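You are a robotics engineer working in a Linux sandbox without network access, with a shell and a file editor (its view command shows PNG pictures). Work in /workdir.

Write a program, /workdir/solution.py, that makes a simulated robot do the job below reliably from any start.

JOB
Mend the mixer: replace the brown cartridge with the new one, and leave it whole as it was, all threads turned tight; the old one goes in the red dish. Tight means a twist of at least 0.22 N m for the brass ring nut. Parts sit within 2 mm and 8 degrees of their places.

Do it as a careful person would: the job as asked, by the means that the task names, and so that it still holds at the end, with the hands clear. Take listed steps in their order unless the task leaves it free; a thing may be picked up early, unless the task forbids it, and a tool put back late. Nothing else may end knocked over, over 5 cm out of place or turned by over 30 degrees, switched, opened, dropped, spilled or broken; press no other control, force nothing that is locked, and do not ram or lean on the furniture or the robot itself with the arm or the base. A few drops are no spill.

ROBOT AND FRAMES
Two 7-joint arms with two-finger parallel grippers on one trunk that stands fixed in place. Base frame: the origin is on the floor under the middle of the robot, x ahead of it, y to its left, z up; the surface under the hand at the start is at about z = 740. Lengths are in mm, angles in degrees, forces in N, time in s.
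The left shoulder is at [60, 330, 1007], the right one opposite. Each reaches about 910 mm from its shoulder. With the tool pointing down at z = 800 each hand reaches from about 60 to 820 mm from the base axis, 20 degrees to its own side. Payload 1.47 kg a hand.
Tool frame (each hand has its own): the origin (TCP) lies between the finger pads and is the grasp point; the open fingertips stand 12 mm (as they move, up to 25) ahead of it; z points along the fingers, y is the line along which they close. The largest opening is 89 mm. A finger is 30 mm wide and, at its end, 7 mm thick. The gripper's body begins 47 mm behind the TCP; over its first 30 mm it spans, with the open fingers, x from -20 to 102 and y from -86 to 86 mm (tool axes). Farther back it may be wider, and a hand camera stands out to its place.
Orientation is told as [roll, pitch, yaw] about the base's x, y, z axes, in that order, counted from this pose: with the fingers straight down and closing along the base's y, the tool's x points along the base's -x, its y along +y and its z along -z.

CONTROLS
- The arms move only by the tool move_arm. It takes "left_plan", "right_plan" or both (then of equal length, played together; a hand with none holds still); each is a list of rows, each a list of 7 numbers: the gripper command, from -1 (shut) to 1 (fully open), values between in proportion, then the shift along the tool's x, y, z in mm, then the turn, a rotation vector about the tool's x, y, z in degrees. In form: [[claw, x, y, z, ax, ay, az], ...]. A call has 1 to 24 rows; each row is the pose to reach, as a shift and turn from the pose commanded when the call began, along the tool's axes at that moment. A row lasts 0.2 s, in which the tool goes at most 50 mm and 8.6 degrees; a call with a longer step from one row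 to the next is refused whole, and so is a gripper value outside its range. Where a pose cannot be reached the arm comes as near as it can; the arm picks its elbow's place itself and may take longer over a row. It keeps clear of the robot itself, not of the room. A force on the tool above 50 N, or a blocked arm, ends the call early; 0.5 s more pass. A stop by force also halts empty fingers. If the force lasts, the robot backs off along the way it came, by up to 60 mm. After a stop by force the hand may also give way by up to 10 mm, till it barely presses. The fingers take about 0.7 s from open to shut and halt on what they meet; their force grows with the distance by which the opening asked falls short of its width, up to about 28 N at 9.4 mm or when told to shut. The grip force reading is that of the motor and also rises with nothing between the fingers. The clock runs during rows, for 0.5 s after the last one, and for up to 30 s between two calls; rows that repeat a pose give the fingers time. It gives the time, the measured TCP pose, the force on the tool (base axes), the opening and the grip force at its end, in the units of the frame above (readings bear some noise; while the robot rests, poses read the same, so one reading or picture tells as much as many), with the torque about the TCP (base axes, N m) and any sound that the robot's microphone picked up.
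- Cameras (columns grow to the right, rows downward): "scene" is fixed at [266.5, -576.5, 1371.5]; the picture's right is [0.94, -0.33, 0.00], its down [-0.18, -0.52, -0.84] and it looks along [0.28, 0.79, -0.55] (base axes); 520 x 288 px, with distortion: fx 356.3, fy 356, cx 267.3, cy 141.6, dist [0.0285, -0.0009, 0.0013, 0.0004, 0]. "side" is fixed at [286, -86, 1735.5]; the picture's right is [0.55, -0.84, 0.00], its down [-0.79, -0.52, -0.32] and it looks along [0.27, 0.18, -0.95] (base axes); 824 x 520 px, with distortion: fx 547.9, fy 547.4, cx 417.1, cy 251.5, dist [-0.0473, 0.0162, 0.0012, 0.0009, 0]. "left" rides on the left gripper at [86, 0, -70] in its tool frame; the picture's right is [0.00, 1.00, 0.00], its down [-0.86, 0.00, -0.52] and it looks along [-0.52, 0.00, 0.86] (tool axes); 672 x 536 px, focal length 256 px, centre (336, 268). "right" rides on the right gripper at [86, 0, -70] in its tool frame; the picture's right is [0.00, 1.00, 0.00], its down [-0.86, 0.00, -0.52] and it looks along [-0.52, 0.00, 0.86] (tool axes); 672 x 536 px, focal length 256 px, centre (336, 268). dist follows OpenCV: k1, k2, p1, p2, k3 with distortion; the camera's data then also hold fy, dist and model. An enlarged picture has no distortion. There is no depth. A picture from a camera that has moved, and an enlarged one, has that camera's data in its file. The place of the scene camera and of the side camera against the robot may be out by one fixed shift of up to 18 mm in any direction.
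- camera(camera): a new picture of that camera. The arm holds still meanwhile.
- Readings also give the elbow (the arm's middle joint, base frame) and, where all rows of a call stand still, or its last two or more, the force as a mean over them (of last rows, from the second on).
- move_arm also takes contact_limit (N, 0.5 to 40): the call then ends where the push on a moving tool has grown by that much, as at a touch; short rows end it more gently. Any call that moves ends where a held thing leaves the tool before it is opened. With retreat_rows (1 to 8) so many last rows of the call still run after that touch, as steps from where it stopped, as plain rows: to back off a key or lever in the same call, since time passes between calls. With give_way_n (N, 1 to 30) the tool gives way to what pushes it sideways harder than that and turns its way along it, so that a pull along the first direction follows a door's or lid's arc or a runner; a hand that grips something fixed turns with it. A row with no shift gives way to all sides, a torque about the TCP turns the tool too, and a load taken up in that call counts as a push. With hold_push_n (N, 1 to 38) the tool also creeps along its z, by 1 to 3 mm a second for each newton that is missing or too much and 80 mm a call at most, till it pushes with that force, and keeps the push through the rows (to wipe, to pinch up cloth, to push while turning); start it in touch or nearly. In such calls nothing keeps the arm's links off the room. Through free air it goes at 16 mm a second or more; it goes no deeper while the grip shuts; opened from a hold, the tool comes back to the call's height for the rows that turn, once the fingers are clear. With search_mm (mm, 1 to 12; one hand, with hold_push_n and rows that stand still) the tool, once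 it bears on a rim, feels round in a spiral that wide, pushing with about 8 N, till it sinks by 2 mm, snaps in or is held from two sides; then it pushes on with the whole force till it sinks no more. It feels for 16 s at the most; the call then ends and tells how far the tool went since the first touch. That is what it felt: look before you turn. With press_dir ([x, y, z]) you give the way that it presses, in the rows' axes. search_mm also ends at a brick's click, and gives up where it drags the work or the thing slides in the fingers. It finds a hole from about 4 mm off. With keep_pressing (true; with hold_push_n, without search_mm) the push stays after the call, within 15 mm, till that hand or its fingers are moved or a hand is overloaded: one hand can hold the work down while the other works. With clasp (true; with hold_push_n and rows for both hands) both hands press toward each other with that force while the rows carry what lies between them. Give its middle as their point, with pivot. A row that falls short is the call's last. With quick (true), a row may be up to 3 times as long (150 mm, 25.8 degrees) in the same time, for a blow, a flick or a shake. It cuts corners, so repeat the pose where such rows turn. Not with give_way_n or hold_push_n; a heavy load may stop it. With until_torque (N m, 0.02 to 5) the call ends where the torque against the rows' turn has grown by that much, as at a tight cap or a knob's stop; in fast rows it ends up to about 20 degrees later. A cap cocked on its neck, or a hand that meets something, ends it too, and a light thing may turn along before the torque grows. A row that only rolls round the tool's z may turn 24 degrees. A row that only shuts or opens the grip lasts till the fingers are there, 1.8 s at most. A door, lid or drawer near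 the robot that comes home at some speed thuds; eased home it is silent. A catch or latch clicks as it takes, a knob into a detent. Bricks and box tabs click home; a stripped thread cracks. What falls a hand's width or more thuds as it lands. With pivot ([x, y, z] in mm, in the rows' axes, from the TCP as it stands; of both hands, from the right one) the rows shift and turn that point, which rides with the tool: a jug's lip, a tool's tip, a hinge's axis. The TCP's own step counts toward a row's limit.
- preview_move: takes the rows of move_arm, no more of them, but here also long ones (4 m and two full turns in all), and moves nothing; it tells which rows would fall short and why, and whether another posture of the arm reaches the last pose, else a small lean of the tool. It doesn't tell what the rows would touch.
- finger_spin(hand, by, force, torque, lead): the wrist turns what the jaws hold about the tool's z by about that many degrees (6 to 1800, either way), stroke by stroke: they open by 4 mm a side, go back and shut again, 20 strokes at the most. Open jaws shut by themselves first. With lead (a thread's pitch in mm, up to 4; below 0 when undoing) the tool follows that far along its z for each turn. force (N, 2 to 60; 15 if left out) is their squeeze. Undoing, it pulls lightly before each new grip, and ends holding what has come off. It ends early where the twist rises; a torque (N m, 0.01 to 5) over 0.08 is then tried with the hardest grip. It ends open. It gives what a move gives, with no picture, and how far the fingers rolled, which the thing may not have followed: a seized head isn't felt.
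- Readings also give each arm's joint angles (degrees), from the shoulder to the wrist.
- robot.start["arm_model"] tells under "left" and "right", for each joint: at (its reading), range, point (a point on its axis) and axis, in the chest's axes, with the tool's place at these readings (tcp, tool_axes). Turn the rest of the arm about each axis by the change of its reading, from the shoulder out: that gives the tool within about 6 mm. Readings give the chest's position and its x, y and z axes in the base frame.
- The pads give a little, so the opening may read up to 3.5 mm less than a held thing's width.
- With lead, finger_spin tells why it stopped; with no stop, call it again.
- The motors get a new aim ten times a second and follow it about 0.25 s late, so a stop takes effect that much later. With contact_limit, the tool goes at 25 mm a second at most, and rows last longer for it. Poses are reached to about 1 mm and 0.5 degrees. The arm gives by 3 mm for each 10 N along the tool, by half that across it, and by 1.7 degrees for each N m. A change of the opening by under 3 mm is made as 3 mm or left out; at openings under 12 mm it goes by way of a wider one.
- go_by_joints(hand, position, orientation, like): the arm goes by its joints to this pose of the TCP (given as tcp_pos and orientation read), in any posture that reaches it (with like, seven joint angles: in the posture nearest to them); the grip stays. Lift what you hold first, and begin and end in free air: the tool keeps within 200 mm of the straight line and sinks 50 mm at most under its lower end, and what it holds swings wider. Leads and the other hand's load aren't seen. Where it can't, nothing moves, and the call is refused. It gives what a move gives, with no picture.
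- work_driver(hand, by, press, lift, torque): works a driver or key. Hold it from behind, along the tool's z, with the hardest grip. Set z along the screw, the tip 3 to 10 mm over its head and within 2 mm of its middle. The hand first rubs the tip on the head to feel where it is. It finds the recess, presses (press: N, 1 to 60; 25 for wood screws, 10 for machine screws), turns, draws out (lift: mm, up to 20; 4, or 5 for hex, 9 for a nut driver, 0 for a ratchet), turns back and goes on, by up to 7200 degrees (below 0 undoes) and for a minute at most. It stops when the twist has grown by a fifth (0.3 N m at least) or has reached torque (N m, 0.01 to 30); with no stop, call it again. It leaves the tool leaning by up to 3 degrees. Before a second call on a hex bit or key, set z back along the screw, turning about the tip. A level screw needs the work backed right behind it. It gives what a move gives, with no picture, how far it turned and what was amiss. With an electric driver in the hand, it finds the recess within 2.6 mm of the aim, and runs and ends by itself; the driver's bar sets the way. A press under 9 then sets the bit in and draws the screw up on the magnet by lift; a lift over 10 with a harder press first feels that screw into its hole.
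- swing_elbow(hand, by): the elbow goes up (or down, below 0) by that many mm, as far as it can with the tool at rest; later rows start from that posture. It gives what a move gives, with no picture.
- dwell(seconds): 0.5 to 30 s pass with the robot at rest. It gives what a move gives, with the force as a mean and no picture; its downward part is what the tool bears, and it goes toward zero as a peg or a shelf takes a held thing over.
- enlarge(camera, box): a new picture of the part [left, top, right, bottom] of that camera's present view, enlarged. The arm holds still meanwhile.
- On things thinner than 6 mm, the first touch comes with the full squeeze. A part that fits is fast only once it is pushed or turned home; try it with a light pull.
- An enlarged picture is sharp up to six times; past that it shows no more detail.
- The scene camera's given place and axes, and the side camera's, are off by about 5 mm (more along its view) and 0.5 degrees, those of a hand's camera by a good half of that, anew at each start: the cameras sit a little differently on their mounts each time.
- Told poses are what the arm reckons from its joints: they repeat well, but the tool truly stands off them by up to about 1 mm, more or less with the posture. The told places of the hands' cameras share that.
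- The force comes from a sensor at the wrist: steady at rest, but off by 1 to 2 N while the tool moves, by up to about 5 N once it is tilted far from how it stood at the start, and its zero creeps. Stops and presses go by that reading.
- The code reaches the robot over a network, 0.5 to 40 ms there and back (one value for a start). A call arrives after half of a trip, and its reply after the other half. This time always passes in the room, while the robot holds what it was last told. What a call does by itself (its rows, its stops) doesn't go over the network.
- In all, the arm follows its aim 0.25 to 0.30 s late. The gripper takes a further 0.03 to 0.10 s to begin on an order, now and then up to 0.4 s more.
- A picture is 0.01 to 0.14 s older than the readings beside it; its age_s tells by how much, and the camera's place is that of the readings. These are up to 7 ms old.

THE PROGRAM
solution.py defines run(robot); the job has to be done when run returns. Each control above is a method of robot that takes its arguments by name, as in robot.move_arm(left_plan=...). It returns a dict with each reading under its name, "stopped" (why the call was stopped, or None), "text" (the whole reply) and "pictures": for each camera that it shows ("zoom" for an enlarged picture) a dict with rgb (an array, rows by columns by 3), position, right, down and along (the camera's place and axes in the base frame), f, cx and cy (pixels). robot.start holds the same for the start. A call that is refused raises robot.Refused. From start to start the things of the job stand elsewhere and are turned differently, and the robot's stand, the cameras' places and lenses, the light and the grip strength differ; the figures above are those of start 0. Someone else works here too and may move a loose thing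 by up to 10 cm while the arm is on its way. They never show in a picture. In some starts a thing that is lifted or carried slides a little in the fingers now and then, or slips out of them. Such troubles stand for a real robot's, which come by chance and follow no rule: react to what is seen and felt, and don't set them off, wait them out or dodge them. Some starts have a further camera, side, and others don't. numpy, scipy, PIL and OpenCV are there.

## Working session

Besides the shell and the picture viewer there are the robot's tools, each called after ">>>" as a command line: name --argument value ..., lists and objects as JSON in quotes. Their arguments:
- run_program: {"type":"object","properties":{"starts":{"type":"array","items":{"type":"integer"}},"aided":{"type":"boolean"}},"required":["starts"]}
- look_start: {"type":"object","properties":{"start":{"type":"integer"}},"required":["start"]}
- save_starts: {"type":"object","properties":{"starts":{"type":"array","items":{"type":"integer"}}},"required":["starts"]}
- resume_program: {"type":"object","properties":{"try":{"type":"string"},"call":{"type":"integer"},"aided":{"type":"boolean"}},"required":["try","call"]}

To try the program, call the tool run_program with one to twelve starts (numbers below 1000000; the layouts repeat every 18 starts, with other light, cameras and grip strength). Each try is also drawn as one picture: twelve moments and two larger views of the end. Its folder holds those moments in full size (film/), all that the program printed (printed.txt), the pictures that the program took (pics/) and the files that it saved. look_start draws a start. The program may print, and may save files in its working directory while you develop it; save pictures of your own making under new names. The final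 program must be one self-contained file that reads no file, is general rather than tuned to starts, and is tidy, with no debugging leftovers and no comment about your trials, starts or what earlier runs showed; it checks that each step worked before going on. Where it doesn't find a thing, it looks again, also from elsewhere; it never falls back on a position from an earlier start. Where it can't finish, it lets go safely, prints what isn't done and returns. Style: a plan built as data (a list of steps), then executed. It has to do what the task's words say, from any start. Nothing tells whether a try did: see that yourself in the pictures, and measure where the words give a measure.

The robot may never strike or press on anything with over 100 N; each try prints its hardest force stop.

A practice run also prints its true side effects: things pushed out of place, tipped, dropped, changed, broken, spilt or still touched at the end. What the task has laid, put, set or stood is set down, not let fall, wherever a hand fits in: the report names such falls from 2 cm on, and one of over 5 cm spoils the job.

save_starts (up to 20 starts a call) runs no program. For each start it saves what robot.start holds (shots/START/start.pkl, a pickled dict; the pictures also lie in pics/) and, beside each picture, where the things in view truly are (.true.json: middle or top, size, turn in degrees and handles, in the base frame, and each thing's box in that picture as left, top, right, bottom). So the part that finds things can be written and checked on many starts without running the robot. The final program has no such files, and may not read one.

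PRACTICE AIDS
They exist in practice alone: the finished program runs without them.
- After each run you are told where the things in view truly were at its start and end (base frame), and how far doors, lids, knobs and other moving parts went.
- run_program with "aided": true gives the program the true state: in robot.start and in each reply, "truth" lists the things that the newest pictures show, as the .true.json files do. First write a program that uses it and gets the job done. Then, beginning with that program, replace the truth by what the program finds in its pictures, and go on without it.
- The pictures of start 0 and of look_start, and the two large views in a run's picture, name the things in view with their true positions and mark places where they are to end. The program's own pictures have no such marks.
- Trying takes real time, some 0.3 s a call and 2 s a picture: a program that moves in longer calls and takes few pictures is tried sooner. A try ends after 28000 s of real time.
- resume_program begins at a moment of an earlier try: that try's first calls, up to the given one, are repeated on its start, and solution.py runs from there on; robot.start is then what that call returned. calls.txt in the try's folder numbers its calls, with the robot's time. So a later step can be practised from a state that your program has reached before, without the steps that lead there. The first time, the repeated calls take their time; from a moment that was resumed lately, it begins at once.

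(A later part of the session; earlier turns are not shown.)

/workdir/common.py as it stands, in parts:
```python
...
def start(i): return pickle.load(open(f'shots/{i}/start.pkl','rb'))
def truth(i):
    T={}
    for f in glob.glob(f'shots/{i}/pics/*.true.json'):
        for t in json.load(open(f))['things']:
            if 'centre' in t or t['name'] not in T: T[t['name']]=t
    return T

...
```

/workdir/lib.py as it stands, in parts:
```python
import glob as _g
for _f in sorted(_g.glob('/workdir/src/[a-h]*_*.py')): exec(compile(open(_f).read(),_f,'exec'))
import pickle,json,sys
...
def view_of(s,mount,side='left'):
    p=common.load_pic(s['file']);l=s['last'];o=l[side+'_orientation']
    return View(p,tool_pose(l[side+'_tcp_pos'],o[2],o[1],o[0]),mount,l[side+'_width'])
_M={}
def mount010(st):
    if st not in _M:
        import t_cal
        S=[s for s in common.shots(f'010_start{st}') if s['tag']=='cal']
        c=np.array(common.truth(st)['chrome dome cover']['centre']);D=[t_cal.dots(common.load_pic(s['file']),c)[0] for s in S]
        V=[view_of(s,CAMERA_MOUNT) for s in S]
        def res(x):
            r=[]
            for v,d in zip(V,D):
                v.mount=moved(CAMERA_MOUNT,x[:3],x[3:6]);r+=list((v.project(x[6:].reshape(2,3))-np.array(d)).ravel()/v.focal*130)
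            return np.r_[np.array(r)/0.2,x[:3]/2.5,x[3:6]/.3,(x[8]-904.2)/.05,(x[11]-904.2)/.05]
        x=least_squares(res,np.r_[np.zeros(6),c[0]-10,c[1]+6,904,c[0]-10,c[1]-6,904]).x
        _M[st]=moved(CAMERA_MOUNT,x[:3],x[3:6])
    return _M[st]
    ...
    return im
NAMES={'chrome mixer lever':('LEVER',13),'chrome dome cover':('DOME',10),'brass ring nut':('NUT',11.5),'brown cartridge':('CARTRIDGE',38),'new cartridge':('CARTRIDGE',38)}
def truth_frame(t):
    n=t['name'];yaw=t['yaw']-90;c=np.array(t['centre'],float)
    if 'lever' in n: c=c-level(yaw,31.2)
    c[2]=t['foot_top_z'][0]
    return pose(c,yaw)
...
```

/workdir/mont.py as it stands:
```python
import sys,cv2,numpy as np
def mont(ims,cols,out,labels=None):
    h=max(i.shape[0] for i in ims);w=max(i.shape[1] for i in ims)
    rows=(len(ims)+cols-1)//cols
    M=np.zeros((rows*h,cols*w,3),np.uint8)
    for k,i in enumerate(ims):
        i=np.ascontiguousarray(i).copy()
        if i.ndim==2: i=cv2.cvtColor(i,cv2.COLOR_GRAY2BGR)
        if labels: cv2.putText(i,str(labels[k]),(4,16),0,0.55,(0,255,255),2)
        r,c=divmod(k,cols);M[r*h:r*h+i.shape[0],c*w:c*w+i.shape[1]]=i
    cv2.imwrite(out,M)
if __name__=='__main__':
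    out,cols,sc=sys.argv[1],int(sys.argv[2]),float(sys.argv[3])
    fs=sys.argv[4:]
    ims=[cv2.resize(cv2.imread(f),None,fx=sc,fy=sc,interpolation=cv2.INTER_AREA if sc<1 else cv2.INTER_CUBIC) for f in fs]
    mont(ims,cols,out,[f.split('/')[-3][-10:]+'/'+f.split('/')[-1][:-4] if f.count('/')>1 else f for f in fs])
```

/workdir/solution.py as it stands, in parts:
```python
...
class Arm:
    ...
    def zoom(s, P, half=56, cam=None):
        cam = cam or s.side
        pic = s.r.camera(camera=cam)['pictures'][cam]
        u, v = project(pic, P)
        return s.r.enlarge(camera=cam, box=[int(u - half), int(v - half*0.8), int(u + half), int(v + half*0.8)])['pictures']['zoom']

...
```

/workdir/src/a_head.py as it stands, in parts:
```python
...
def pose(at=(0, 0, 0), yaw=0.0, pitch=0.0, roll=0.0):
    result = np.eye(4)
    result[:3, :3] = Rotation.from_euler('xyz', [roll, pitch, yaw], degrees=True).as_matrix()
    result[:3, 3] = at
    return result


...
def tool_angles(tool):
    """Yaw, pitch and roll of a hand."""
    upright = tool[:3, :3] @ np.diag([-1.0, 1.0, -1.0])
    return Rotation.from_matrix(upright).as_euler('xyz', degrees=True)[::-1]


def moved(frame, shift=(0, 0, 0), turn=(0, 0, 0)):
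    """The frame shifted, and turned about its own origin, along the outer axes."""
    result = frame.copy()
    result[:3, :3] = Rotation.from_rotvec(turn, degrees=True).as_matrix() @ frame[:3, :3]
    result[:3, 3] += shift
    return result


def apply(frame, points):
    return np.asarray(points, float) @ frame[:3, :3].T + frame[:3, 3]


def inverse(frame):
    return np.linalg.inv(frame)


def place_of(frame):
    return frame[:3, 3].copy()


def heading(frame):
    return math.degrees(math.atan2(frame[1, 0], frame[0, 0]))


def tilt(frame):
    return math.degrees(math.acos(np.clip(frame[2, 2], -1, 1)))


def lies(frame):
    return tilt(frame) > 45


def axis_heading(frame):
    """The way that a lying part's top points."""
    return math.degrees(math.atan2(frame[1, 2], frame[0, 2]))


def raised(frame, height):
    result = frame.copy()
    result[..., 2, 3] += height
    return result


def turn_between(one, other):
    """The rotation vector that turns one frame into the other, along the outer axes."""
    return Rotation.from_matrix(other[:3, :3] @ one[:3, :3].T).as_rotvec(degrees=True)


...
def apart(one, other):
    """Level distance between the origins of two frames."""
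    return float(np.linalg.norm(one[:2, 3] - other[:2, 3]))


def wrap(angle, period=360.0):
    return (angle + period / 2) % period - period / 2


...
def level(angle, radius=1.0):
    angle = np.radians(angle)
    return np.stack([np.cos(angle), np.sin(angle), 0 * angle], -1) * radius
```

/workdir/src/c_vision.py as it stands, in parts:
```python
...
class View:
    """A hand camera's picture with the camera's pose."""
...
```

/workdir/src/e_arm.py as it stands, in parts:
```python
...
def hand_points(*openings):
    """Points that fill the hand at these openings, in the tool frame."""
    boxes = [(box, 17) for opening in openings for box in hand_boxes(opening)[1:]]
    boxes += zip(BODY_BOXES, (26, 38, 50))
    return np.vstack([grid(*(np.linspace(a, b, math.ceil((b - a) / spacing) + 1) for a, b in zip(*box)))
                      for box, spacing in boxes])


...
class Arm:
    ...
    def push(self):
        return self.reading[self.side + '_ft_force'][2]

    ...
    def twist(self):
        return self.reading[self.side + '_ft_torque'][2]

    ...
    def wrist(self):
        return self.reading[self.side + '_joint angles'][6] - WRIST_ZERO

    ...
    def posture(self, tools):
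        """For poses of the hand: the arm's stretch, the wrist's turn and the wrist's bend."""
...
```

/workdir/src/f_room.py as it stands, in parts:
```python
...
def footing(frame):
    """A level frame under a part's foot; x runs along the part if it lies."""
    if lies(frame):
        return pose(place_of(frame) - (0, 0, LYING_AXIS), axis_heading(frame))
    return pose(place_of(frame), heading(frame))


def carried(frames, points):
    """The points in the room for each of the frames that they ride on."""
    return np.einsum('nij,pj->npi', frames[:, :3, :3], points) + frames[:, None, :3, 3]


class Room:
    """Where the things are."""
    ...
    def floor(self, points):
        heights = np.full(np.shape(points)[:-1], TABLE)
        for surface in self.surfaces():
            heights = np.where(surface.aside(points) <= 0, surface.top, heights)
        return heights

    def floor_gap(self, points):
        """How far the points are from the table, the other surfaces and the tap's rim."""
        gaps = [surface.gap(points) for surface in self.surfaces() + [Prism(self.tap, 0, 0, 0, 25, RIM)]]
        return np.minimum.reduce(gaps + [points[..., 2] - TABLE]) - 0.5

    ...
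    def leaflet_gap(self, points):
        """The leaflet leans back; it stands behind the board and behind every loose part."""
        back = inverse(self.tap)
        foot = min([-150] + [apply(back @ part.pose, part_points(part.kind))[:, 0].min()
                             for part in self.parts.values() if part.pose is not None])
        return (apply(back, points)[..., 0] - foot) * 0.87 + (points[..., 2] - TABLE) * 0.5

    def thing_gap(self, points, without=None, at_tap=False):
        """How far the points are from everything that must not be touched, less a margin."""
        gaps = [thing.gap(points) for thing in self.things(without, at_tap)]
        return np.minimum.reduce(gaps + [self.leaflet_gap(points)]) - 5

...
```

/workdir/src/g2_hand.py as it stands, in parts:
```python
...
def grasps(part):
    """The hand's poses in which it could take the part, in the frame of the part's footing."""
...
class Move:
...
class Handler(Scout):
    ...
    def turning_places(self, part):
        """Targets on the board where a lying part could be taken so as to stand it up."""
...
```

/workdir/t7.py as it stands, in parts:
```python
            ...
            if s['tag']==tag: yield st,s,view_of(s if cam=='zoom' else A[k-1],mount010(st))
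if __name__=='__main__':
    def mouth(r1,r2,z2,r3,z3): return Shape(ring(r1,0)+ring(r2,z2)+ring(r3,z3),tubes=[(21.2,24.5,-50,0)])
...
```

```bash
cd /workdir; cat > build.sh <<'E'
#!/bin/sh
# build.sh [dev]
cat src/[a-h]*_*.py > solution.py
[ "$1" = dev ] && cat devlog.py >> solution.py
python -m pyflakes solution.py 2>/dev/null; wc -l solution.py
E
chmod +x build.sh
cat > devlog.py <<'E'

import pickle as _pickle, time as _time
_T = []
_S = {'depth': 0, 'spy': None}
def _note(text):
    spy = _S['spy']
    _T.append('%4d %6.1f %s%s' % (len(spy.log) - 1, spy.t, '  ' * _S['depth'], text))
def _fmt(x):
    if isinstance(x, np.ndarray) and x.shape == (4, 4):
        if x[2, 2] < -0.3: return 'T' + str(np.round(x[:3, 3], 1).tolist() + np.round(tool_angles(x), 1).tolist())
        return 'P' + str(np.round(x[:3, 3], 1).tolist() + [round(axis_heading(x) if lies(x) else heading(x), 1), round(tilt(x), 1)])
    if isinstance(x, np.ndarray): return str(np.round(x, 1).tolist()) if x.size < 7 else 'arr'
    if isinstance(x, (float, np.floating)): return '%.2f' % x
    if isinstance(x, Part): return x.name
    if isinstance(x, Arm): return x.side
    if isinstance(x, Step): return x.words
    if isinstance(x, Move): return 'Move(%.0f %s hold %s -> %s)' % (x.cost, x.arm.side, _fmt(inverse(x.hold)), _fmt(x.target))
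    if isinstance(x, tuple): return '(' + ', '.join(map(_fmt, x)) + ')'
    if isinstance(x, list): return 'list%d' % len(x)
    if isinstance(x, Shape): return next((k for k, v in globals().items() if v is x), 'shape')
    if isinstance(x, (int, str, bool, np.bool_)) or x is None: return str(x)[:60]
    return ''
def _wrap(fn, name, enter):
    def call(*a, **k):
        head = name + '(' + ', '.join(filter(None, map(_fmt, a))) + ')'
        t0 = _time.process_time()
        if enter: _note(head); _S['depth'] += 1
        try: out = fn(*a, **k)
        except Exception as e:
            _S['depth'] -= enter; _note('!! %s: %r' % (name, e)); raise
        _S['depth'] -= enter
        dt = _time.process_time() - t0
        extra = ''
        if name == 'look_in_hand': extra = ' hold ' + _fmt(inverse(a[1].hold))
        if name in ('settle', 'touch', 'grip', 'lower', 'turn_nut', 'travel', 'regrip_nut'):
            arm = a[0] if isinstance(a[0], Arm) else a[1] if isinstance(a[1], Arm) else a[0].left
            extra = ' at %s w %.1f F %s tw %.2f %s' % (_fmt(arm.tool), arm.opening, arm.reading[arm.side + '_ft_force'], arm.twist, arm.heard)
        if not enter or out is not None or extra: _note((head if not enter else '= ' + name) + ' -> ' + _fmt(out) + extra + (' cpu %.1f' % dt if dt > 2 and not enter else ''))
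        return out
    return call
for _n in 'find_board find_dish find_flat find_part find_on_tap find_in_hand candidates fit_mount'.split():
    globals()[_n] = _wrap(globals()[_n], _n, 0)
for _c, _enter, _names in ((Job, 1, 'carry_out pick put insert unscrew locate inspect_tap lift release'),
                           (Job, 0, 'choose travel look_in_hand lower turn_nut regrip_nut parking turning_places'), (Arm, 0, 'settle touch grip')):
    for _n in _names.split(): setattr(_c, _n, _wrap(getattr(_c, _n), _n, _enter))
class _Spy:
    def __init__(s, robot):
        s._r = robot; s.start = robot.start; s.Refused = robot.Refused; s.log = [('start', {}, s._strip(robot.start))]; s.t = 0
    def _strip(s, rep):
        o = dict(rep)
        o['pictures'] = {c: {k: v for k, v in p.items() if k != 'rgb'} for c, p in rep.get('pictures', {}).items()}
        return o
    def __getattr__(s, name):
        fn = getattr(s._r, name)
        def call(**kw):
            rep = fn(**kw)
            s.log.append((name, kw, s._strip(rep))); s.t = rep.get('t', s.t)
            if rep.get('heard'): _note('HEARD ' + str(rep['heard']))
            if rep.get('stopped') and 'as much as was asked' not in rep['stopped']: _note('STOP ' + rep['stopped'][:110])
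            return rep
        return call
_run = run
def run(robot):
    spy = _S['spy'] = _Spy(robot); _T.clear()
    try:
        _run(spy)
    finally:
        _pickle.dump(spy.log, open('log.pkl', 'wb'))
        open('trace.txt', 'w').write('\n'.join(_T) + '\n')
E
cat > mock.py <<'E'
import os,sys,time
from lib import *
G=globals()
class Refused(Exception): pass
class Mock:
    Refused=Refused
    def __init__(s,st,new=None,dish=None):
        s.start=dict(common.start(st));T=common.truth(st);ax=T['chrome dome cover']['centre']
        s.tap=pose((ax[0],ax[1],RIM),180);s.board=s.tap@pose((22,0,BOARD-RIM))
        s.dish=pose((ax[0]-52,ax[1]-212,BOARD),0) if dish is None else dish
        R=Room();s.P={p.name:raised(s.tap,p.kind.seat) for p in R.parts.values()};s.K={p.name:p.kind for p in R.parts.values()}
        t=T['new cartridge'];c=np.array(t['centre'],float)
        if t['tilt']>45:
            a={4:0,8:5,17:-19}[st];s.P['new cartridge']=pose(c-level(a,38),a,90)@pose(yaw=100);s.P['new cartridge'][2,3]=TABLE+17.5
        else: s.P['new cartridge']=truth_frame(t)
        if new is not None: s.P['new cartridge']=new
        s.room=R;R.tap,R.board,R.dish=s.tap,s.board,s.dish
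        s.arm={k:Arm(s,k) for k in('left','right')};s.cmd={k:a.tool for k,a in s.arm.items()};s.w={k:89. for k in s.arm};s.held={k:None for k in s.arm}
        s.wr={k:a.wrist for k,a in s.arm.items()};s.t=0;s.turned=0;s.notes=[];s.picks=0;s.push=0
    def rep(s,stopped=None,heard=None):
        r={'stopped':stopped,'t':s.t}
        if heard: r['heard']=heard
        for k in s.arm:
            r[k+'_tcp_pos']=place_of(s.cmd[k]).tolist();r[k+'_orientation']=tool_angles(s.cmd[k])[::-1].tolist();r[k+'_width']=s.w[k]
            r[k+'_ft_force']=[0,0,0];r[k+'_ft_torque']=[0,0,max(0,-s.turned)*.03*(s.held[k] is not None and 'nut' in s.held[k][0])];r[k+'_joint angles']=[0]*6+[s.wr[k]-176]
        return r
    def move_arm(s,left_plan=None,right_plan=None,contact_limit=None,until_torque=None):
        k='left' if left_plan else 'right';rows=left_plan or right_plan;assert len(rows)<=24
        base=prev=s.cmd[k];s.t+=.5
        for r in rows:
            ch=moved(np.eye(4),r[1:4],r[4:]);g=base@ch;tb=turn_between(prev,g);a=np.linalg.norm(tb)
            if np.linalg.norm(place_of(g)-place_of(prev))>50 or a>(24 if abs(tb@g[:3,2])>a*.999 else 8.6): raise Refused(f'step {place_of(g)-place_of(prev)} {a}')
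            s.t+=.2;st,w,b=s.arm[k].posture(g)
            if st>648 or b<30: s.notes.append(f'reach {k} {place_of(g)} {st:.0f} {b:.0f}')
            s.wr[k]+=wrap(w-s.wr[k])
            if not -2<s.wr[k]<358: s.notes.append(f'wrist {k} {s.wr[k]:.0f}')
            want=(r[0]+1)/2*89
            if s.held[k] and want>s.K[s.held[k][0]].width: s.held[k]=None
            if not s.held[k]:
                s.w[k]=want
                for n,F in s.P.items():
                    K=s.K[n]
                    if want<1 and np.linalg.norm(apply(F,(0,0,K.tips+(8 if lies(F) else 0)))-apply(g,(0,0,24.5)))<(20 if lies(F) else 9): s.held[k]=(n,inverse(g)@F);s.w[k]=K.width;s.picks+='nut' not in n
            if s.held[k]:
                n,h=s.held[k];F=g@h;K=s.K[n];on=apart(F,s.tap)<4
                if 'nut' in n and on and F[2,3]<RIM+1.5:
                    s.turned=min(1080,s.turned+wrap(heading(g)-heading(prev)))
                    if s.turned<1080 and g[2,3]>prev[2,3]+2: return s.rep()
                    if until_torque and s.turned<-4: s.cmd[k]=g;s.P[n]=F;return s.rep('torque as much as was asked')
                fl=RIM+K.rest if on else s.room.floor(place_of(F))+17.5*lies(F)
                if contact_limit and F[2,3]<fl and g[2,3]<prev[2,3]:
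                    s.cmd[k]=raised(g,fl-F[2,3]);s.P[n]=s.cmd[k]@h;return s.rep('as much as was asked')
                s.P[n]=F
            elif 27<want<29 and g[2,3]<prev[2,3] and not contact_limit: return s.rep(heard='snap')
            s.cmd[k]=prev=g
        return s.rep()
    def camera(s,camera): return {'pictures':{camera:s.start['pictures'][camera]}}
    def enlarge(s,camera,box): return {'pictures':{'zoom':s.start['pictures'][camera]}}
M=None
def near(F,g,d=12,a=20): return np.linalg.norm(place_of(F)-place_of(g))<d
def find_board(v): return .9,M.board
def find_dish(v,b): return .9,M.dish
def find_flat(v,*a): return .9,M.tap
def find_seated(v,sh,g,*a,**k): return .9,g
def find_on_tap(v,p,tap): return (.9,tap) if p is None else (.9*near(M.P[p.name],p.pose),M.P[p.name])
def find_part(v,p,g): return .9*near(M.P[p.name],g),M.P[p.name]
def find_in_hand(v,k,e): return .9,e
def candidates(v,p,around,reach,floor): return [M.P[p.name]] if np.abs(place_of(M.P[p.name])-place_of(around))[:2].max()<150 else []
View.refine=lambda s,sh,f,*a,**k:f
exec(open('devlog.py').read())
def go(st,**k):
    global M
    M=Mock(st,**k);t0=time.time();os.chdir('/tmp')
    try: run(M)
    finally: os.chdir('/workdir')
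    print(st,'t %.0f'%M.t,'cpu %.0f'%(time.time()-t0),'picks',M.picks,M.notes[:3],flush=True)
if __name__=='__main__':
    for st in map(int,sys.argv[1:]): go(st)
E
python mock.py 0; cut -c1-190 /tmp/trace.txt | grep -v -E "settle|grip\(|find_|touch" | head -120
```

```text
measure how the camera sits: the views of the lever do not agree
measure how the camera sits: the tap is not to be seen
measure how the camera sits: the tap is not to be seen
Not done: measure how the camera sits; find the red dish; stand the new cartridge ready; pull off the lever; pull off the dome; unscrew the ring nut; put the old cartridge in the dish; set the new cartridge in; screw the ring nut tight; snap the dome on; snap the lever on; see that the old cartridge is in the dish.
0 t 149 cpu 39 picks 0 []
   0    0.0 carry_out(find the tap)
   1    1.9   travel(right, T[330.1, -329.9, 1096.9, -30.0, 0.0, 0.0]) -> None at T[330.1, -329.9, 1096.9, -30.0, -0.0, -0.0] w 89.0 F [0, 0, 0] tw 0.00 
   2    5.0   travel(left, T[579.0, 89.0, 959.0, 5.1, 0.0, 0.0], 89.00) -> None at T[579.0, 89.0, 959.0, 5.1, 0.0, 0.0] w 89.0 F [0, 0, 0] tw 0.00 
   4    8.3   travel(left, T[579.0, 89.0, 959.0, 95.1, 0.0, 0.0], 89.00) -> None at T[579.0, 89.0, 959.0, 95.1, 0.0, 0.0] w 89.0 F [0, 0, 0] tw 0.00 
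   7   14.5   travel(left, T[579.0, 89.0, 959.0, -84.9, 0.0, 0.0], 89.00) -> None at T[579.0, 89.0, 959.0, -84.9, 0.0, 0.0] w 89.0 F [0, 0, 0] tw 0.00 
   8   14.5 carry_out(measure how the camera sits)
  10   23.9   travel(left, T[615.0, 35.0, 940.0, -3.0, 0.0, 0.0], 89.00) -> None at T[615.0, 35.0, 940.0, -3.0, 0.0, 0.0] w 89.0 F [0, 0, 0] tw 0.00 
  12   27.2   travel(left, T[615.0, 35.0, 940.0, 87.0, 0.0, 0.0], 89.00) -> None at T[615.0, 35.0, 940.0, 87.0, 0.0, 0.0] w 89.0 F [0, 0, 0] tw 0.00 
  14   30.7   travel(left, T[615.0, 35.0, 940.0, 177.0, 0.0, 0.0], 89.00) -> None at T[615.0, 35.0, 940.0, 177.0, 0.0, 0.0] w 89.0 F [0, 0, 0] tw 0.00 
  16   34.0   travel(left, T[615.0, 35.0, 940.0, -93.0, 0.0, 0.0], 89.00) -> None at T[615.0, 35.0, 940.0, -93.0, 0.0, 0.0] w 89.0 F [0, 0, 0] tw 0.00 
  18   37.9   travel(left, T[555.0, 75.0, 980.0, 177.7, 0.0, 0.0], 89.00) -> None at T[555.0, 75.0, 980.0, 177.7, 0.0, 0.0] w 89.0 F [0, 0, 0] tw 0.00 
  20   41.2   travel(left, T[555.0, 75.0, 980.0, 87.7, 0.0, 0.0], 89.00) -> None at T[555.0, 75.0, 980.0, 87.7, 0.0, 0.0] w 89.0 F [0, 0, 0] tw 0.00 
  22   44.9   travel(left, T[615.0, 35.0, 959.0, 2.0, 0.0, 0.0], 89.00) -> None at T[615.0, 35.0, 959.0, 2.0, 0.0, 0.0] w 89.0 F [0, 0, 0] tw 0.00 
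  24   48.2   travel(left, T[615.0, 35.0, 959.0, 92.0, 0.0, 0.0], 89.00) -> None at T[615.0, 35.0, 959.0, 92.0, 0.0, 0.0] w 89.0 F [0, 0, 0] tw 0.00 
  27   54.6   travel(left, T[615.0, 35.0, 959.0, -88.0, 0.0, 0.0], 89.00) -> None at T[615.0, 35.0, 959.0, -88.0, 0.0, 0.0] w 89.0 F [0, 0, 0] tw 0.00 
  30   64.0   travel(left, T[648.0, -21.0, 940.0, -5.8, 0.0, 0.0], 89.00) -> None at T[648.0, -21.0, 940.0, -5.8, 0.0, 0.0] w 89.0 F [0, 0, 0] tw 0.00 
  32   67.3   travel(left, T[648.0, -21.0, 940.0, 84.2, 0.0, 0.0], 89.00) -> None at T[648.0, -21.0, 940.0, 84.2, 0.0, 0.0] w 89.0 F [0, 0, 0] tw 0.00 
  34   70.6   travel(left, T[648.0, -21.0, 940.0, 174.2, 0.0, 0.0], 89.00) -> None at T[648.0, -21.0, 940.0, 174.2, 0.0, 0.0] w 89.0 F [0, 0, 0] tw 0.00 
  36   73.9   travel(left, T[648.0, -21.0, 940.0, -95.8, 0.0, 0.0], 89.00) -> None at T[648.0, -21.0, 940.0, -95.8, 0.0, 0.0] w 89.0 F [0, 0, 0] tw 0.00 
  38   77.8   travel(left, T[588.0, 19.0, 980.0, 174.5, 0.0, 0.0], 89.00) -> None at T[588.0, 19.0, 980.0, 174.5, 0.0, 0.0] w 89.0 F [0, 0, 0] tw 0.00 
  40   81.1   travel(left, T[588.0, 19.0, 980.0, 84.5, 0.0, 0.0], 89.00) -> None at T[588.0, 19.0, 980.0, 84.5, 0.0, 0.0] w 89.0 F [0, 0, 0] tw 0.00 
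  42   85.2   travel(left, T[625.3, -7.5, 957.2, -0.6, -6.9, -4.0], 89.00) -> None at T[625.3, -7.5, 957.2, -0.6, -6.9, -4.0] w 89.0 F [0, 0, 0] tw 0.00 
  44   88.9   travel(left, T[625.3, -7.5, 957.2, 88.9, 4.0, -6.9], 89.00) -> None at T[625.3, -7.5, 957.2, 88.9, 4.0, -6.9] w 89.0 F [0, 0, 0] tw 0.00 
  47   95.5   travel(left, T[625.3, -7.5, 957.2, -91.1, -4.0, 6.9], 89.00) -> None at T[625.3, -7.5, 957.2, -91.1, -4.0, 6.9] w 89.0 F [0, 0, 0] tw 0.00 
  49   99.2   travel(left, T[625.3, -7.5, 957.2, 179.4, 6.9, 4.0], 89.00) -> None at T[625.3, -7.5, 957.2, 179.4, 6.9, 4.0] w 89.0 F [0, 0, 0] tw 0.00 
  52  106.2   travel(left, T[648.0, -21.0, 940.0, -5.8, 0.0, 0.0], 89.00) -> None at T[648.0, -21.0, 940.0, -5.8, -0.0, -0.0] w 89.0 F [0, 0, 0] tw 0.00 
  54  109.5   travel(left, T[648.0, -21.0, 940.0, 84.2, 0.0, 0.0], 89.00) -> None at T[648.0, -21.0, 940.0, 84.2, 0.0, -0.0] w 89.0 F [0, 0, 0] tw 0.00 
  56  112.8   travel(left, T[648.0, -21.0, 940.0, 174.2, 0.0, 0.0], 89.00) -> None at T[648.0, -21.0, 940.0, 174.2, 0.0, 0.0] w 89.0 F [0, 0, 0] tw 0.00 
  58  116.1   travel(left, T[648.0, -21.0, 940.0, -95.8, 0.0, 0.0], 89.00) -> None at T[648.0, -21.0, 940.0, -95.8, -0.0, 0.0] w 89.0 F [0, 0, 0] tw 0.00 
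  60  120.0   travel(left, T[588.0, 19.0, 980.0, 174.5, 0.0, 0.0], 89.00) -> None at T[588.0, 19.0, 980.0, 174.5, 0.0, 0.0] w 89.0 F [0, 0, 0] tw 0.00 
  62  123.3   travel(left, T[588.0, 19.0, 980.0, 84.5, 0.0, 0.0], 89.00) -> None at T[588.0, 19.0, 980.0, 84.5, 0.0, -0.0] w 89.0 F [0, 0, 0] tw 0.00 
  64  127.4   travel(left, T[625.3, -7.5, 957.2, -0.6, -6.9, -4.0], 89.00) -> None at T[625.3, -7.5, 957.2, -0.6, -6.9, -4.0] w 89.0 F [0, 0, 0] tw 0.00 
  66  131.1   travel(left, T[625.3, -7.5, 957.2, 88.9, 4.0, -6.9], 89.00) -> None at T[625.3, -7.5, 957.2, 88.9, 4.0, -6.9] w 89.0 F [0, 0, 0] tw 0.00 
  69  137.7   travel(left, T[625.3, -7.5, 957.2, -91.1, -4.0, 6.9], 89.00) -> None at T[625.3, -7.5, 957.2, -91.1, -4.0, 6.9] w 89.0 F [0, 0, 0] tw 0.00 
  71  141.4   travel(left, T[625.3, -7.5, 957.2, 179.4, 6.9, 4.0], 89.00) -> None at T[625.3, -7.5, 957.2, 179.4, 6.9, 4.0] w 89.0 F [0, 0, 0] tw 0.00 
  72  141.4 = carry_out -> 
  72  141.4 carry_out(take the hands away)
  74  148.2   travel(left, T[330.1, 330.1, 1096.9, 30.0, 0.0, 0.0], 89.00) -> None at T[330.1, 330.1, 1096.9, 30.0, 0.0, -0.0] w 89.0 F [0, 0, 0] tw 0.00 
  75  148.9   travel(right, T[330.1, -329.9, 1096.9, -30.0, 0.0, 0.0], 89.00) -> None at T[330.1, -329.9, 1096.9, -30.0, -0.0, -0.0] w 89.0 F [0, 0, 0] tw 0.00 
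```

```bash
cd /workdir; sed -i 's/^from lib import \*/exec(open("lib.py").read())/' mock.py; python mock.py 0; cut -c1-150 /tmp/trace.txt | grep -v -E "settle|grip\(|find_|touch|travel" | head -120
```

```text
pull off the dome: the jaws missed the dome
pull off the dome: the jaws missed the dome
pull off the dome: the jaws missed the dome
pull off the dome: the jaws missed the dome
pull off the dome: the jaws missed the dome
pull off the dome: the jaws missed the dome
Not done: pull off the dome; unscrew the ring nut; put the old cartridge in the dish; set the new cartridge in; screw the ring nut tight; snap the dome on; snap the lever on; see that the old cartridge is in the dish.
0 t 108 cpu 3 picks 13 []
   0    0.0 carry_out(find the tap)
   3    5.0 carry_out(measure how the camera sits)
   5    6.7   fit_mount(list1, [[567.0, 95.0, 904.2], [567.0, 85.0, 904.2]]) -> (P[86.0, 0.0, -70.0, 90.0, 31.2], [0.0, 0.0], 0.00)
   7   10.0   fit_mount(list2, [[567.0, 95.0, 904.2], [567.0, 85.0, 904.2]]) -> (P[86.0, 0.0, -70.0, 90.0, 31.2], [0.0, 0.0], 0.00)
   9   13.5   fit_mount(list3, [[567.0, 95.0, 904.2], [567.0, 85.0, 904.2]]) -> (P[86.0, 0.0, -70.0, 90.0, 31.2], [0.0, 0.0], 0.00)
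  11   17.2   fit_mount(list4, [[567.0, 95.0, 904.2], [567.0, 85.0, 904.2]]) -> (P[86.0, 0.0, -70.0, 90.0, 31.2], [0.0, 0.0], 0.00)
  13   21.1   fit_mount(list5, [[567.0, 95.0, 904.2], [567.0, 85.0, 904.2]]) -> (P[86.0, 0.0, -70.0, 90.0, 31.2], [0.0, 0.0], 0.00)
  15   24.4   fit_mount(list6, [[567.0, 95.0, 904.2], [567.0, 85.0, 904.2]]) -> (P[86.0, 0.0, -70.0, 90.0, 31.2], [0.0, 0.0], 0.00)
  15   24.4 carry_out(find the red dish)
  17   28.5 carry_out(stand the new cartridge ready)
  17   28.5   locate(new cartridge)
  19   29.2     candidates(new cartridge, P[597.0, -70.0, 769.0, 180.0, 0.0], 120) -> list1
  20   29.2   choose(new cartridge, list1) -> Move(6 left hold T[-0.0, -0.0, 66.4, -165.0, 0.0, 0.0] -> P[577.0, 90.0, 819.0, 180.0, 0.0])
  20   29.2 carry_out(pull off the lever)
  20   29.2   locate(lever)
  20   29.2   locate(lever)
  20   29.2   parking(lever) -> list300
  20   29.2   choose(lever, list300) -> Move(10 left hold T[0.0, 0.0, 28.2, -165.0, 0.0, 0.0] -> P[580.0, 265.0, 749.0, -165.0, 0.0])
  20   29.2   pick(lever, Move(10 left hold T[0.0, 0.0, 28.2, -165.0, 0.0, 0.0] -> P[580.0, 265.0, 749.0, -165.0, 0.0]))
  20   29.2     inspect_tap()
  23   31.7     = inspect_tap -> 
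  26   36.2     lift(left, lever, 31.00)
  28   38.3       look_in_hand(left) -> True hold T[-0.0, 0.0, 28.2, -165.0, 0.0, 0.0]
  28   38.3     = lift -> True
  28   38.3   = pick -> True
  28   38.3   put(left)
  28   38.3     parking(lever) -> list300
  30   42.0     look_in_hand(left) -> True hold T[-0.0, 0.0, 28.2, -165.0, 0.0, 0.0]
  30   42.0     parking(lever) -> list300
  32   46.2     lower(left, T[580.0, 265.0, 777.2, 30.0, 0.0, 0.0], 4) -> 0.00 at T[580.0, 265.0, 777.2, 30.0, 0.0, 0.0] w 44.8 F [0, 0, 0] tw 0.00 
  32   46.2     release(left, P[580.0, 265.0, 749.0, -165.0, 0.0])
  35   48.0   = put -> True
  35   48.0   locate(lever)
  35   48.0 carry_out(pull off the dome)
  35   48.0   locate(dome)
  35   48.0   locate(dome)
  35   48.0   parking(dome) -> list288
  35   48.0   choose(dome, list288) -> Move(20 left hold T[0.0, 0.0, 28.4, -165.0, 0.0, 0.0] -> P[505.0, 340.0, 749.0, -100.0, 0.0])
  35   48.0   pick(dome, Move(20 left hold T[0.0, 0.0, 28.4, -165.0, 0.0, 0.0] -> P[505.0, 340.0, 749.0, -100.0, 0.0]))
  35   48.0     inspect_tap()
  38   51.1     = inspect_tap -> 
  43   58.4   !! pick: Trouble('the jaws missed the dome')
  43   58.4   locate(dome)
  43   58.4   locate(dome)
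  43   58.4   parking(dome) -> list288
  43   58.4   choose(dome, list288) -> Move(20 left hold T[0.0, 0.0, 28.4, -165.0, 0.0, 0.0] -> P[505.0, 340.0, 749.0, -100.0, 0.0])
  43   58.4   pick(dome, Move(20 left hold T[0.0, 0.0, 28.4, -165.0, 0.0, 0.0] -> P[505.0, 340.0, 749.0, -100.0, 0.0]))
  43   58.4     inspect_tap()
  46   60.1     = inspect_tap -> 
  51   67.4   !! pick: Trouble('the jaws missed the dome')
  51   67.4   locate(dome)
  51   67.4   locate(dome)
  51   67.4   parking(dome) -> list288
  51   67.4   choose(dome, list288) -> Move(20 left hold T[0.0, 0.0, 28.4, -165.0, 0.0, 0.0] -> P[505.0, 340.0, 749.0, -100.0, 0.0])
  51   67.4   pick(dome, Move(20 left hold T[0.0, 0.0, 28.4, -165.0, 0.0, 0.0] -> P[505.0, 340.0, 749.0, -100.0, 0.0]))
  51   67.4     inspect_tap()
  54   69.1     = inspect_tap -> 
  59   76.4   !! pick: Trouble('the jaws missed the dome')
  59   76.4   locate(dome)
  59   76.4   locate(dome)
  59   76.4   parking(dome) -> list288
  59   76.4   choose(dome, list288) -> Move(20 left hold T[0.0, 0.0, 28.4, -165.0, 0.0, 0.0] -> P[505.0, 340.0, 749.0, -100.0, 0.0])
  59   76.4   pick(dome, Move(20 left hold T[0.0, 0.0, 28.4, -165.0, 0.0, 0.0] -> P[505.0, 340.0, 749.0, -100.0, 0.0]))
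  59   76.4     inspect_tap()
  62   78.1     = inspect_tap -> 
  67   85.4   !! pick: Trouble('the jaws missed the dome')
  67   85.4   locate(dome)
  67   85.4   locate(dome)
  67   85.4   parking(dome) -> list288
  67   85.4   choose(dome, list288) -> Move(20 left hold T[0.0, 0.0, 28.4, -165.0, 0.0, 0.0] -> P[505.0, 340.0, 749.0, -100.0, 0.0])
  67   85.4   pick(dome, Move(20 left hold T[0.0, 0.0, 28.4, -165.0, 0.0, 0.0] -> P[505.0, 340.0, 749.0, -100.0, 0.0]))
  67   85.4     inspect_tap()
  70   87.1     = inspect_tap -> 
  75   94.4   !! pick: Trouble('the jaws missed the dome')
  75   94.4   locate(dome)
  75   94.4   locate(dome)
  75   94.4   parking(dome) -> list288
  75   94.4   choose(dome, list288) -> Move(20 left hold T[0.0, 0.0, 28.4, -165.0, 0.0, 0.0] -> P[505.0, 340.0, 749.0, -100.0, 0.0])
  75   94.4   pick(dome, Move(20 left hold T[0.0, 0.0, 28.4, -165.0, 0.0, 0.0] -> P[505.0, 340.0, 749.0, -100.0, 0.0]))
  75   94.4     inspect_tap()
  78   96.1     = inspect_tap -> 
  83  103.4   !! pick: Trouble('the jaws missed the dome')
  83  103.4 = carry_out -> 
  83  103.4 carry_out(take the hands away)
```

```bash
cd /workdir; sed -i "s/s.picks+='nut' not in n/s.picks+='nut' not in n;break/" mock.py; (python mock.py 0 1 2 3 4 5 6 7 8 > /tmp/m1.txt 2>&1 &) ; python mock.py 9 10 11 12 13 14 15 16 17 2>&1 | tail -40; sleep 10; tail -40 /tmp/m1.txt
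```

```text
The mixer is mended and the old cartridge is in the dish.
9 t 452 cpu 5 picks 7 []
The mixer is mended and the old cartridge is in the dish.
10 t 420 cpu 4 picks 7 []
The mixer is mended and the old cartridge is in the dish.
11 t 461 cpu 6 picks 8 []
The mixer is mended and the old cartridge is in the dish.
12 t 532 cpu 7 picks 8 []
The mixer is mended and the old cartridge is in the dish.
13 t 451 cpu 5 picks 7 []
The mixer is mended and the old cartridge is in the dish.
14 t 458 cpu 4 picks 7 []
The mixer is mended and the old cartridge is in the dish.
15 t 406 cpu 3 picks 6 []
The mixer is mended and the old cartridge is in the dish.
16 t 412 cpu 3 picks 6 []
stand the new cartridge ready: no hand can get at the new cartridge
stand the new cartridge ready: no hand can get at the new cartridge
stand the new cartridge ready: no hand can get at the new cartridge
stand the new cartridge ready: no hand can get at the new cartridge
stand the new cartridge ready: no hand can get at the new cartridge
stand the new cartridge ready: no hand can get at the new cartridge
Not done: stand the new cartridge ready; pull off the lever; pull off the dome; unscrew the ring nut; put the old cartridge in the dish; set the new cartridge in; screw the ring nut tight; snap the dome on; snap the lever on; see that the old cartridge is in the dish.
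17 t 36 cpu 4 picks 0 []
The mixer is mended and the old cartridge is in the dish.
0 t 402 cpu 4 picks 6 []
The mixer is mended and the old cartridge is in the dish.
1 t 473 cpu 5 picks 8 []
The mixer is mended and the old cartridge is in the dish.
2 t 435 cpu 5 picks 7 []
The mixer is mended and the old cartridge is in the dish.
3 t 504 cpu 6 picks 8 []
stand the new cartridge ready: no hand can get at the new cartridge
stand the new cartridge ready: no hand can get at the new cartridge
stand the new cartridge ready: no hand can get at the new cartridge
stand the new cartridge ready: no hand can get at the new cartridge
stand the new cartridge ready: no hand can get at the new cartridge
stand the new cartridge ready: no hand can get at the new cartridge
Not done: stand the new cartridge ready; pull off the lever; pull off the dome; unscrew the ring nut; put the old cartridge in the dish; set the new cartridge in; screw the ring nut tight; snap the dome on; snap the lever on; see that the old cartridge is in the dish.
4 t 36 cpu 4 picks 0 []
The mixer is mended and the old cartridge is in the dish.
5 t 406 cpu 3 picks 6 []
The mixer is mended and the old cartridge is in the dish.
6 t 446 cpu 3 picks 7 []
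The mixer is mended and the old cartridge is in the dish.
7 t 399 cpu 3 picks 6 []
The mixer is mended and the old cartridge is in the dish.
8 t 456 cpu 4 picks 8 []
```

```bash
cd /workdir; cat > t18.py <<'E'
exec(open('mock.py').read().split("exec(open('devlog.py')")[0])
for st in (4,17,8):
    M=Mock(st);j=Job(M);R=j.room;R.tap,R.board,R.dish=M.tap,M.board,M.dish
    for p in R.parts.values(): p.pose=M.P[p.name]
    part=R.parts['new'];print(st,place_of(part.pose),len(j.turning_places(part)))
    for arm in j.arms:
        W=grasps(part);tools=footing(part.pose)@W;s,w,b=arm.posture(tools);s2=arm.posture(raised(tools,50))[0]
        pts=carried(tools,hand_points(24,46));tg=R.thing_gap(pts,part).min(-1);fg=R.floor_gap(pts).min(-1);lg=R.leaflet_gap(pts).min(-1)
        for k in range(len(W)):
            if s[k]<650 and st!=8: print('  ',arm.side,-35+5*(k//2),k%2,'s %.0f %.0f w %.0f b %.0f thing %.0f floor %.1f leaf %.0f'%(s[k],s2[k],w[k],b[k],tg[k],fg[k],lg[k]))
E
python t18.py
```

```text
4 [784.    1.  757.5] 41
17 [770.07  51.37 757.5 ] 41
   left -35 0 s 615 611 w 5 b 31 thing -12 floor -7.0 leaf 2
   left -35 1 s 615 611 w 185 b 31 thing -3 floor 1.6 leaf 2
   left -30 0 s 627 624 w 4 b 41 thing -11 floor -5.0 leaf 2
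   left -30 1 s 627 624 w 184 b 41 thing -3 floor 1.6 leaf 2
   left -25 0 s 641 639 w 3 b 53 thing -7 floor -1.7 leaf 3
   left -25 1 s 641 639 w 183 b 53 thing -6 floor 1.7 leaf -1
8 [643.14 -20.31 757.5 ] 78
```

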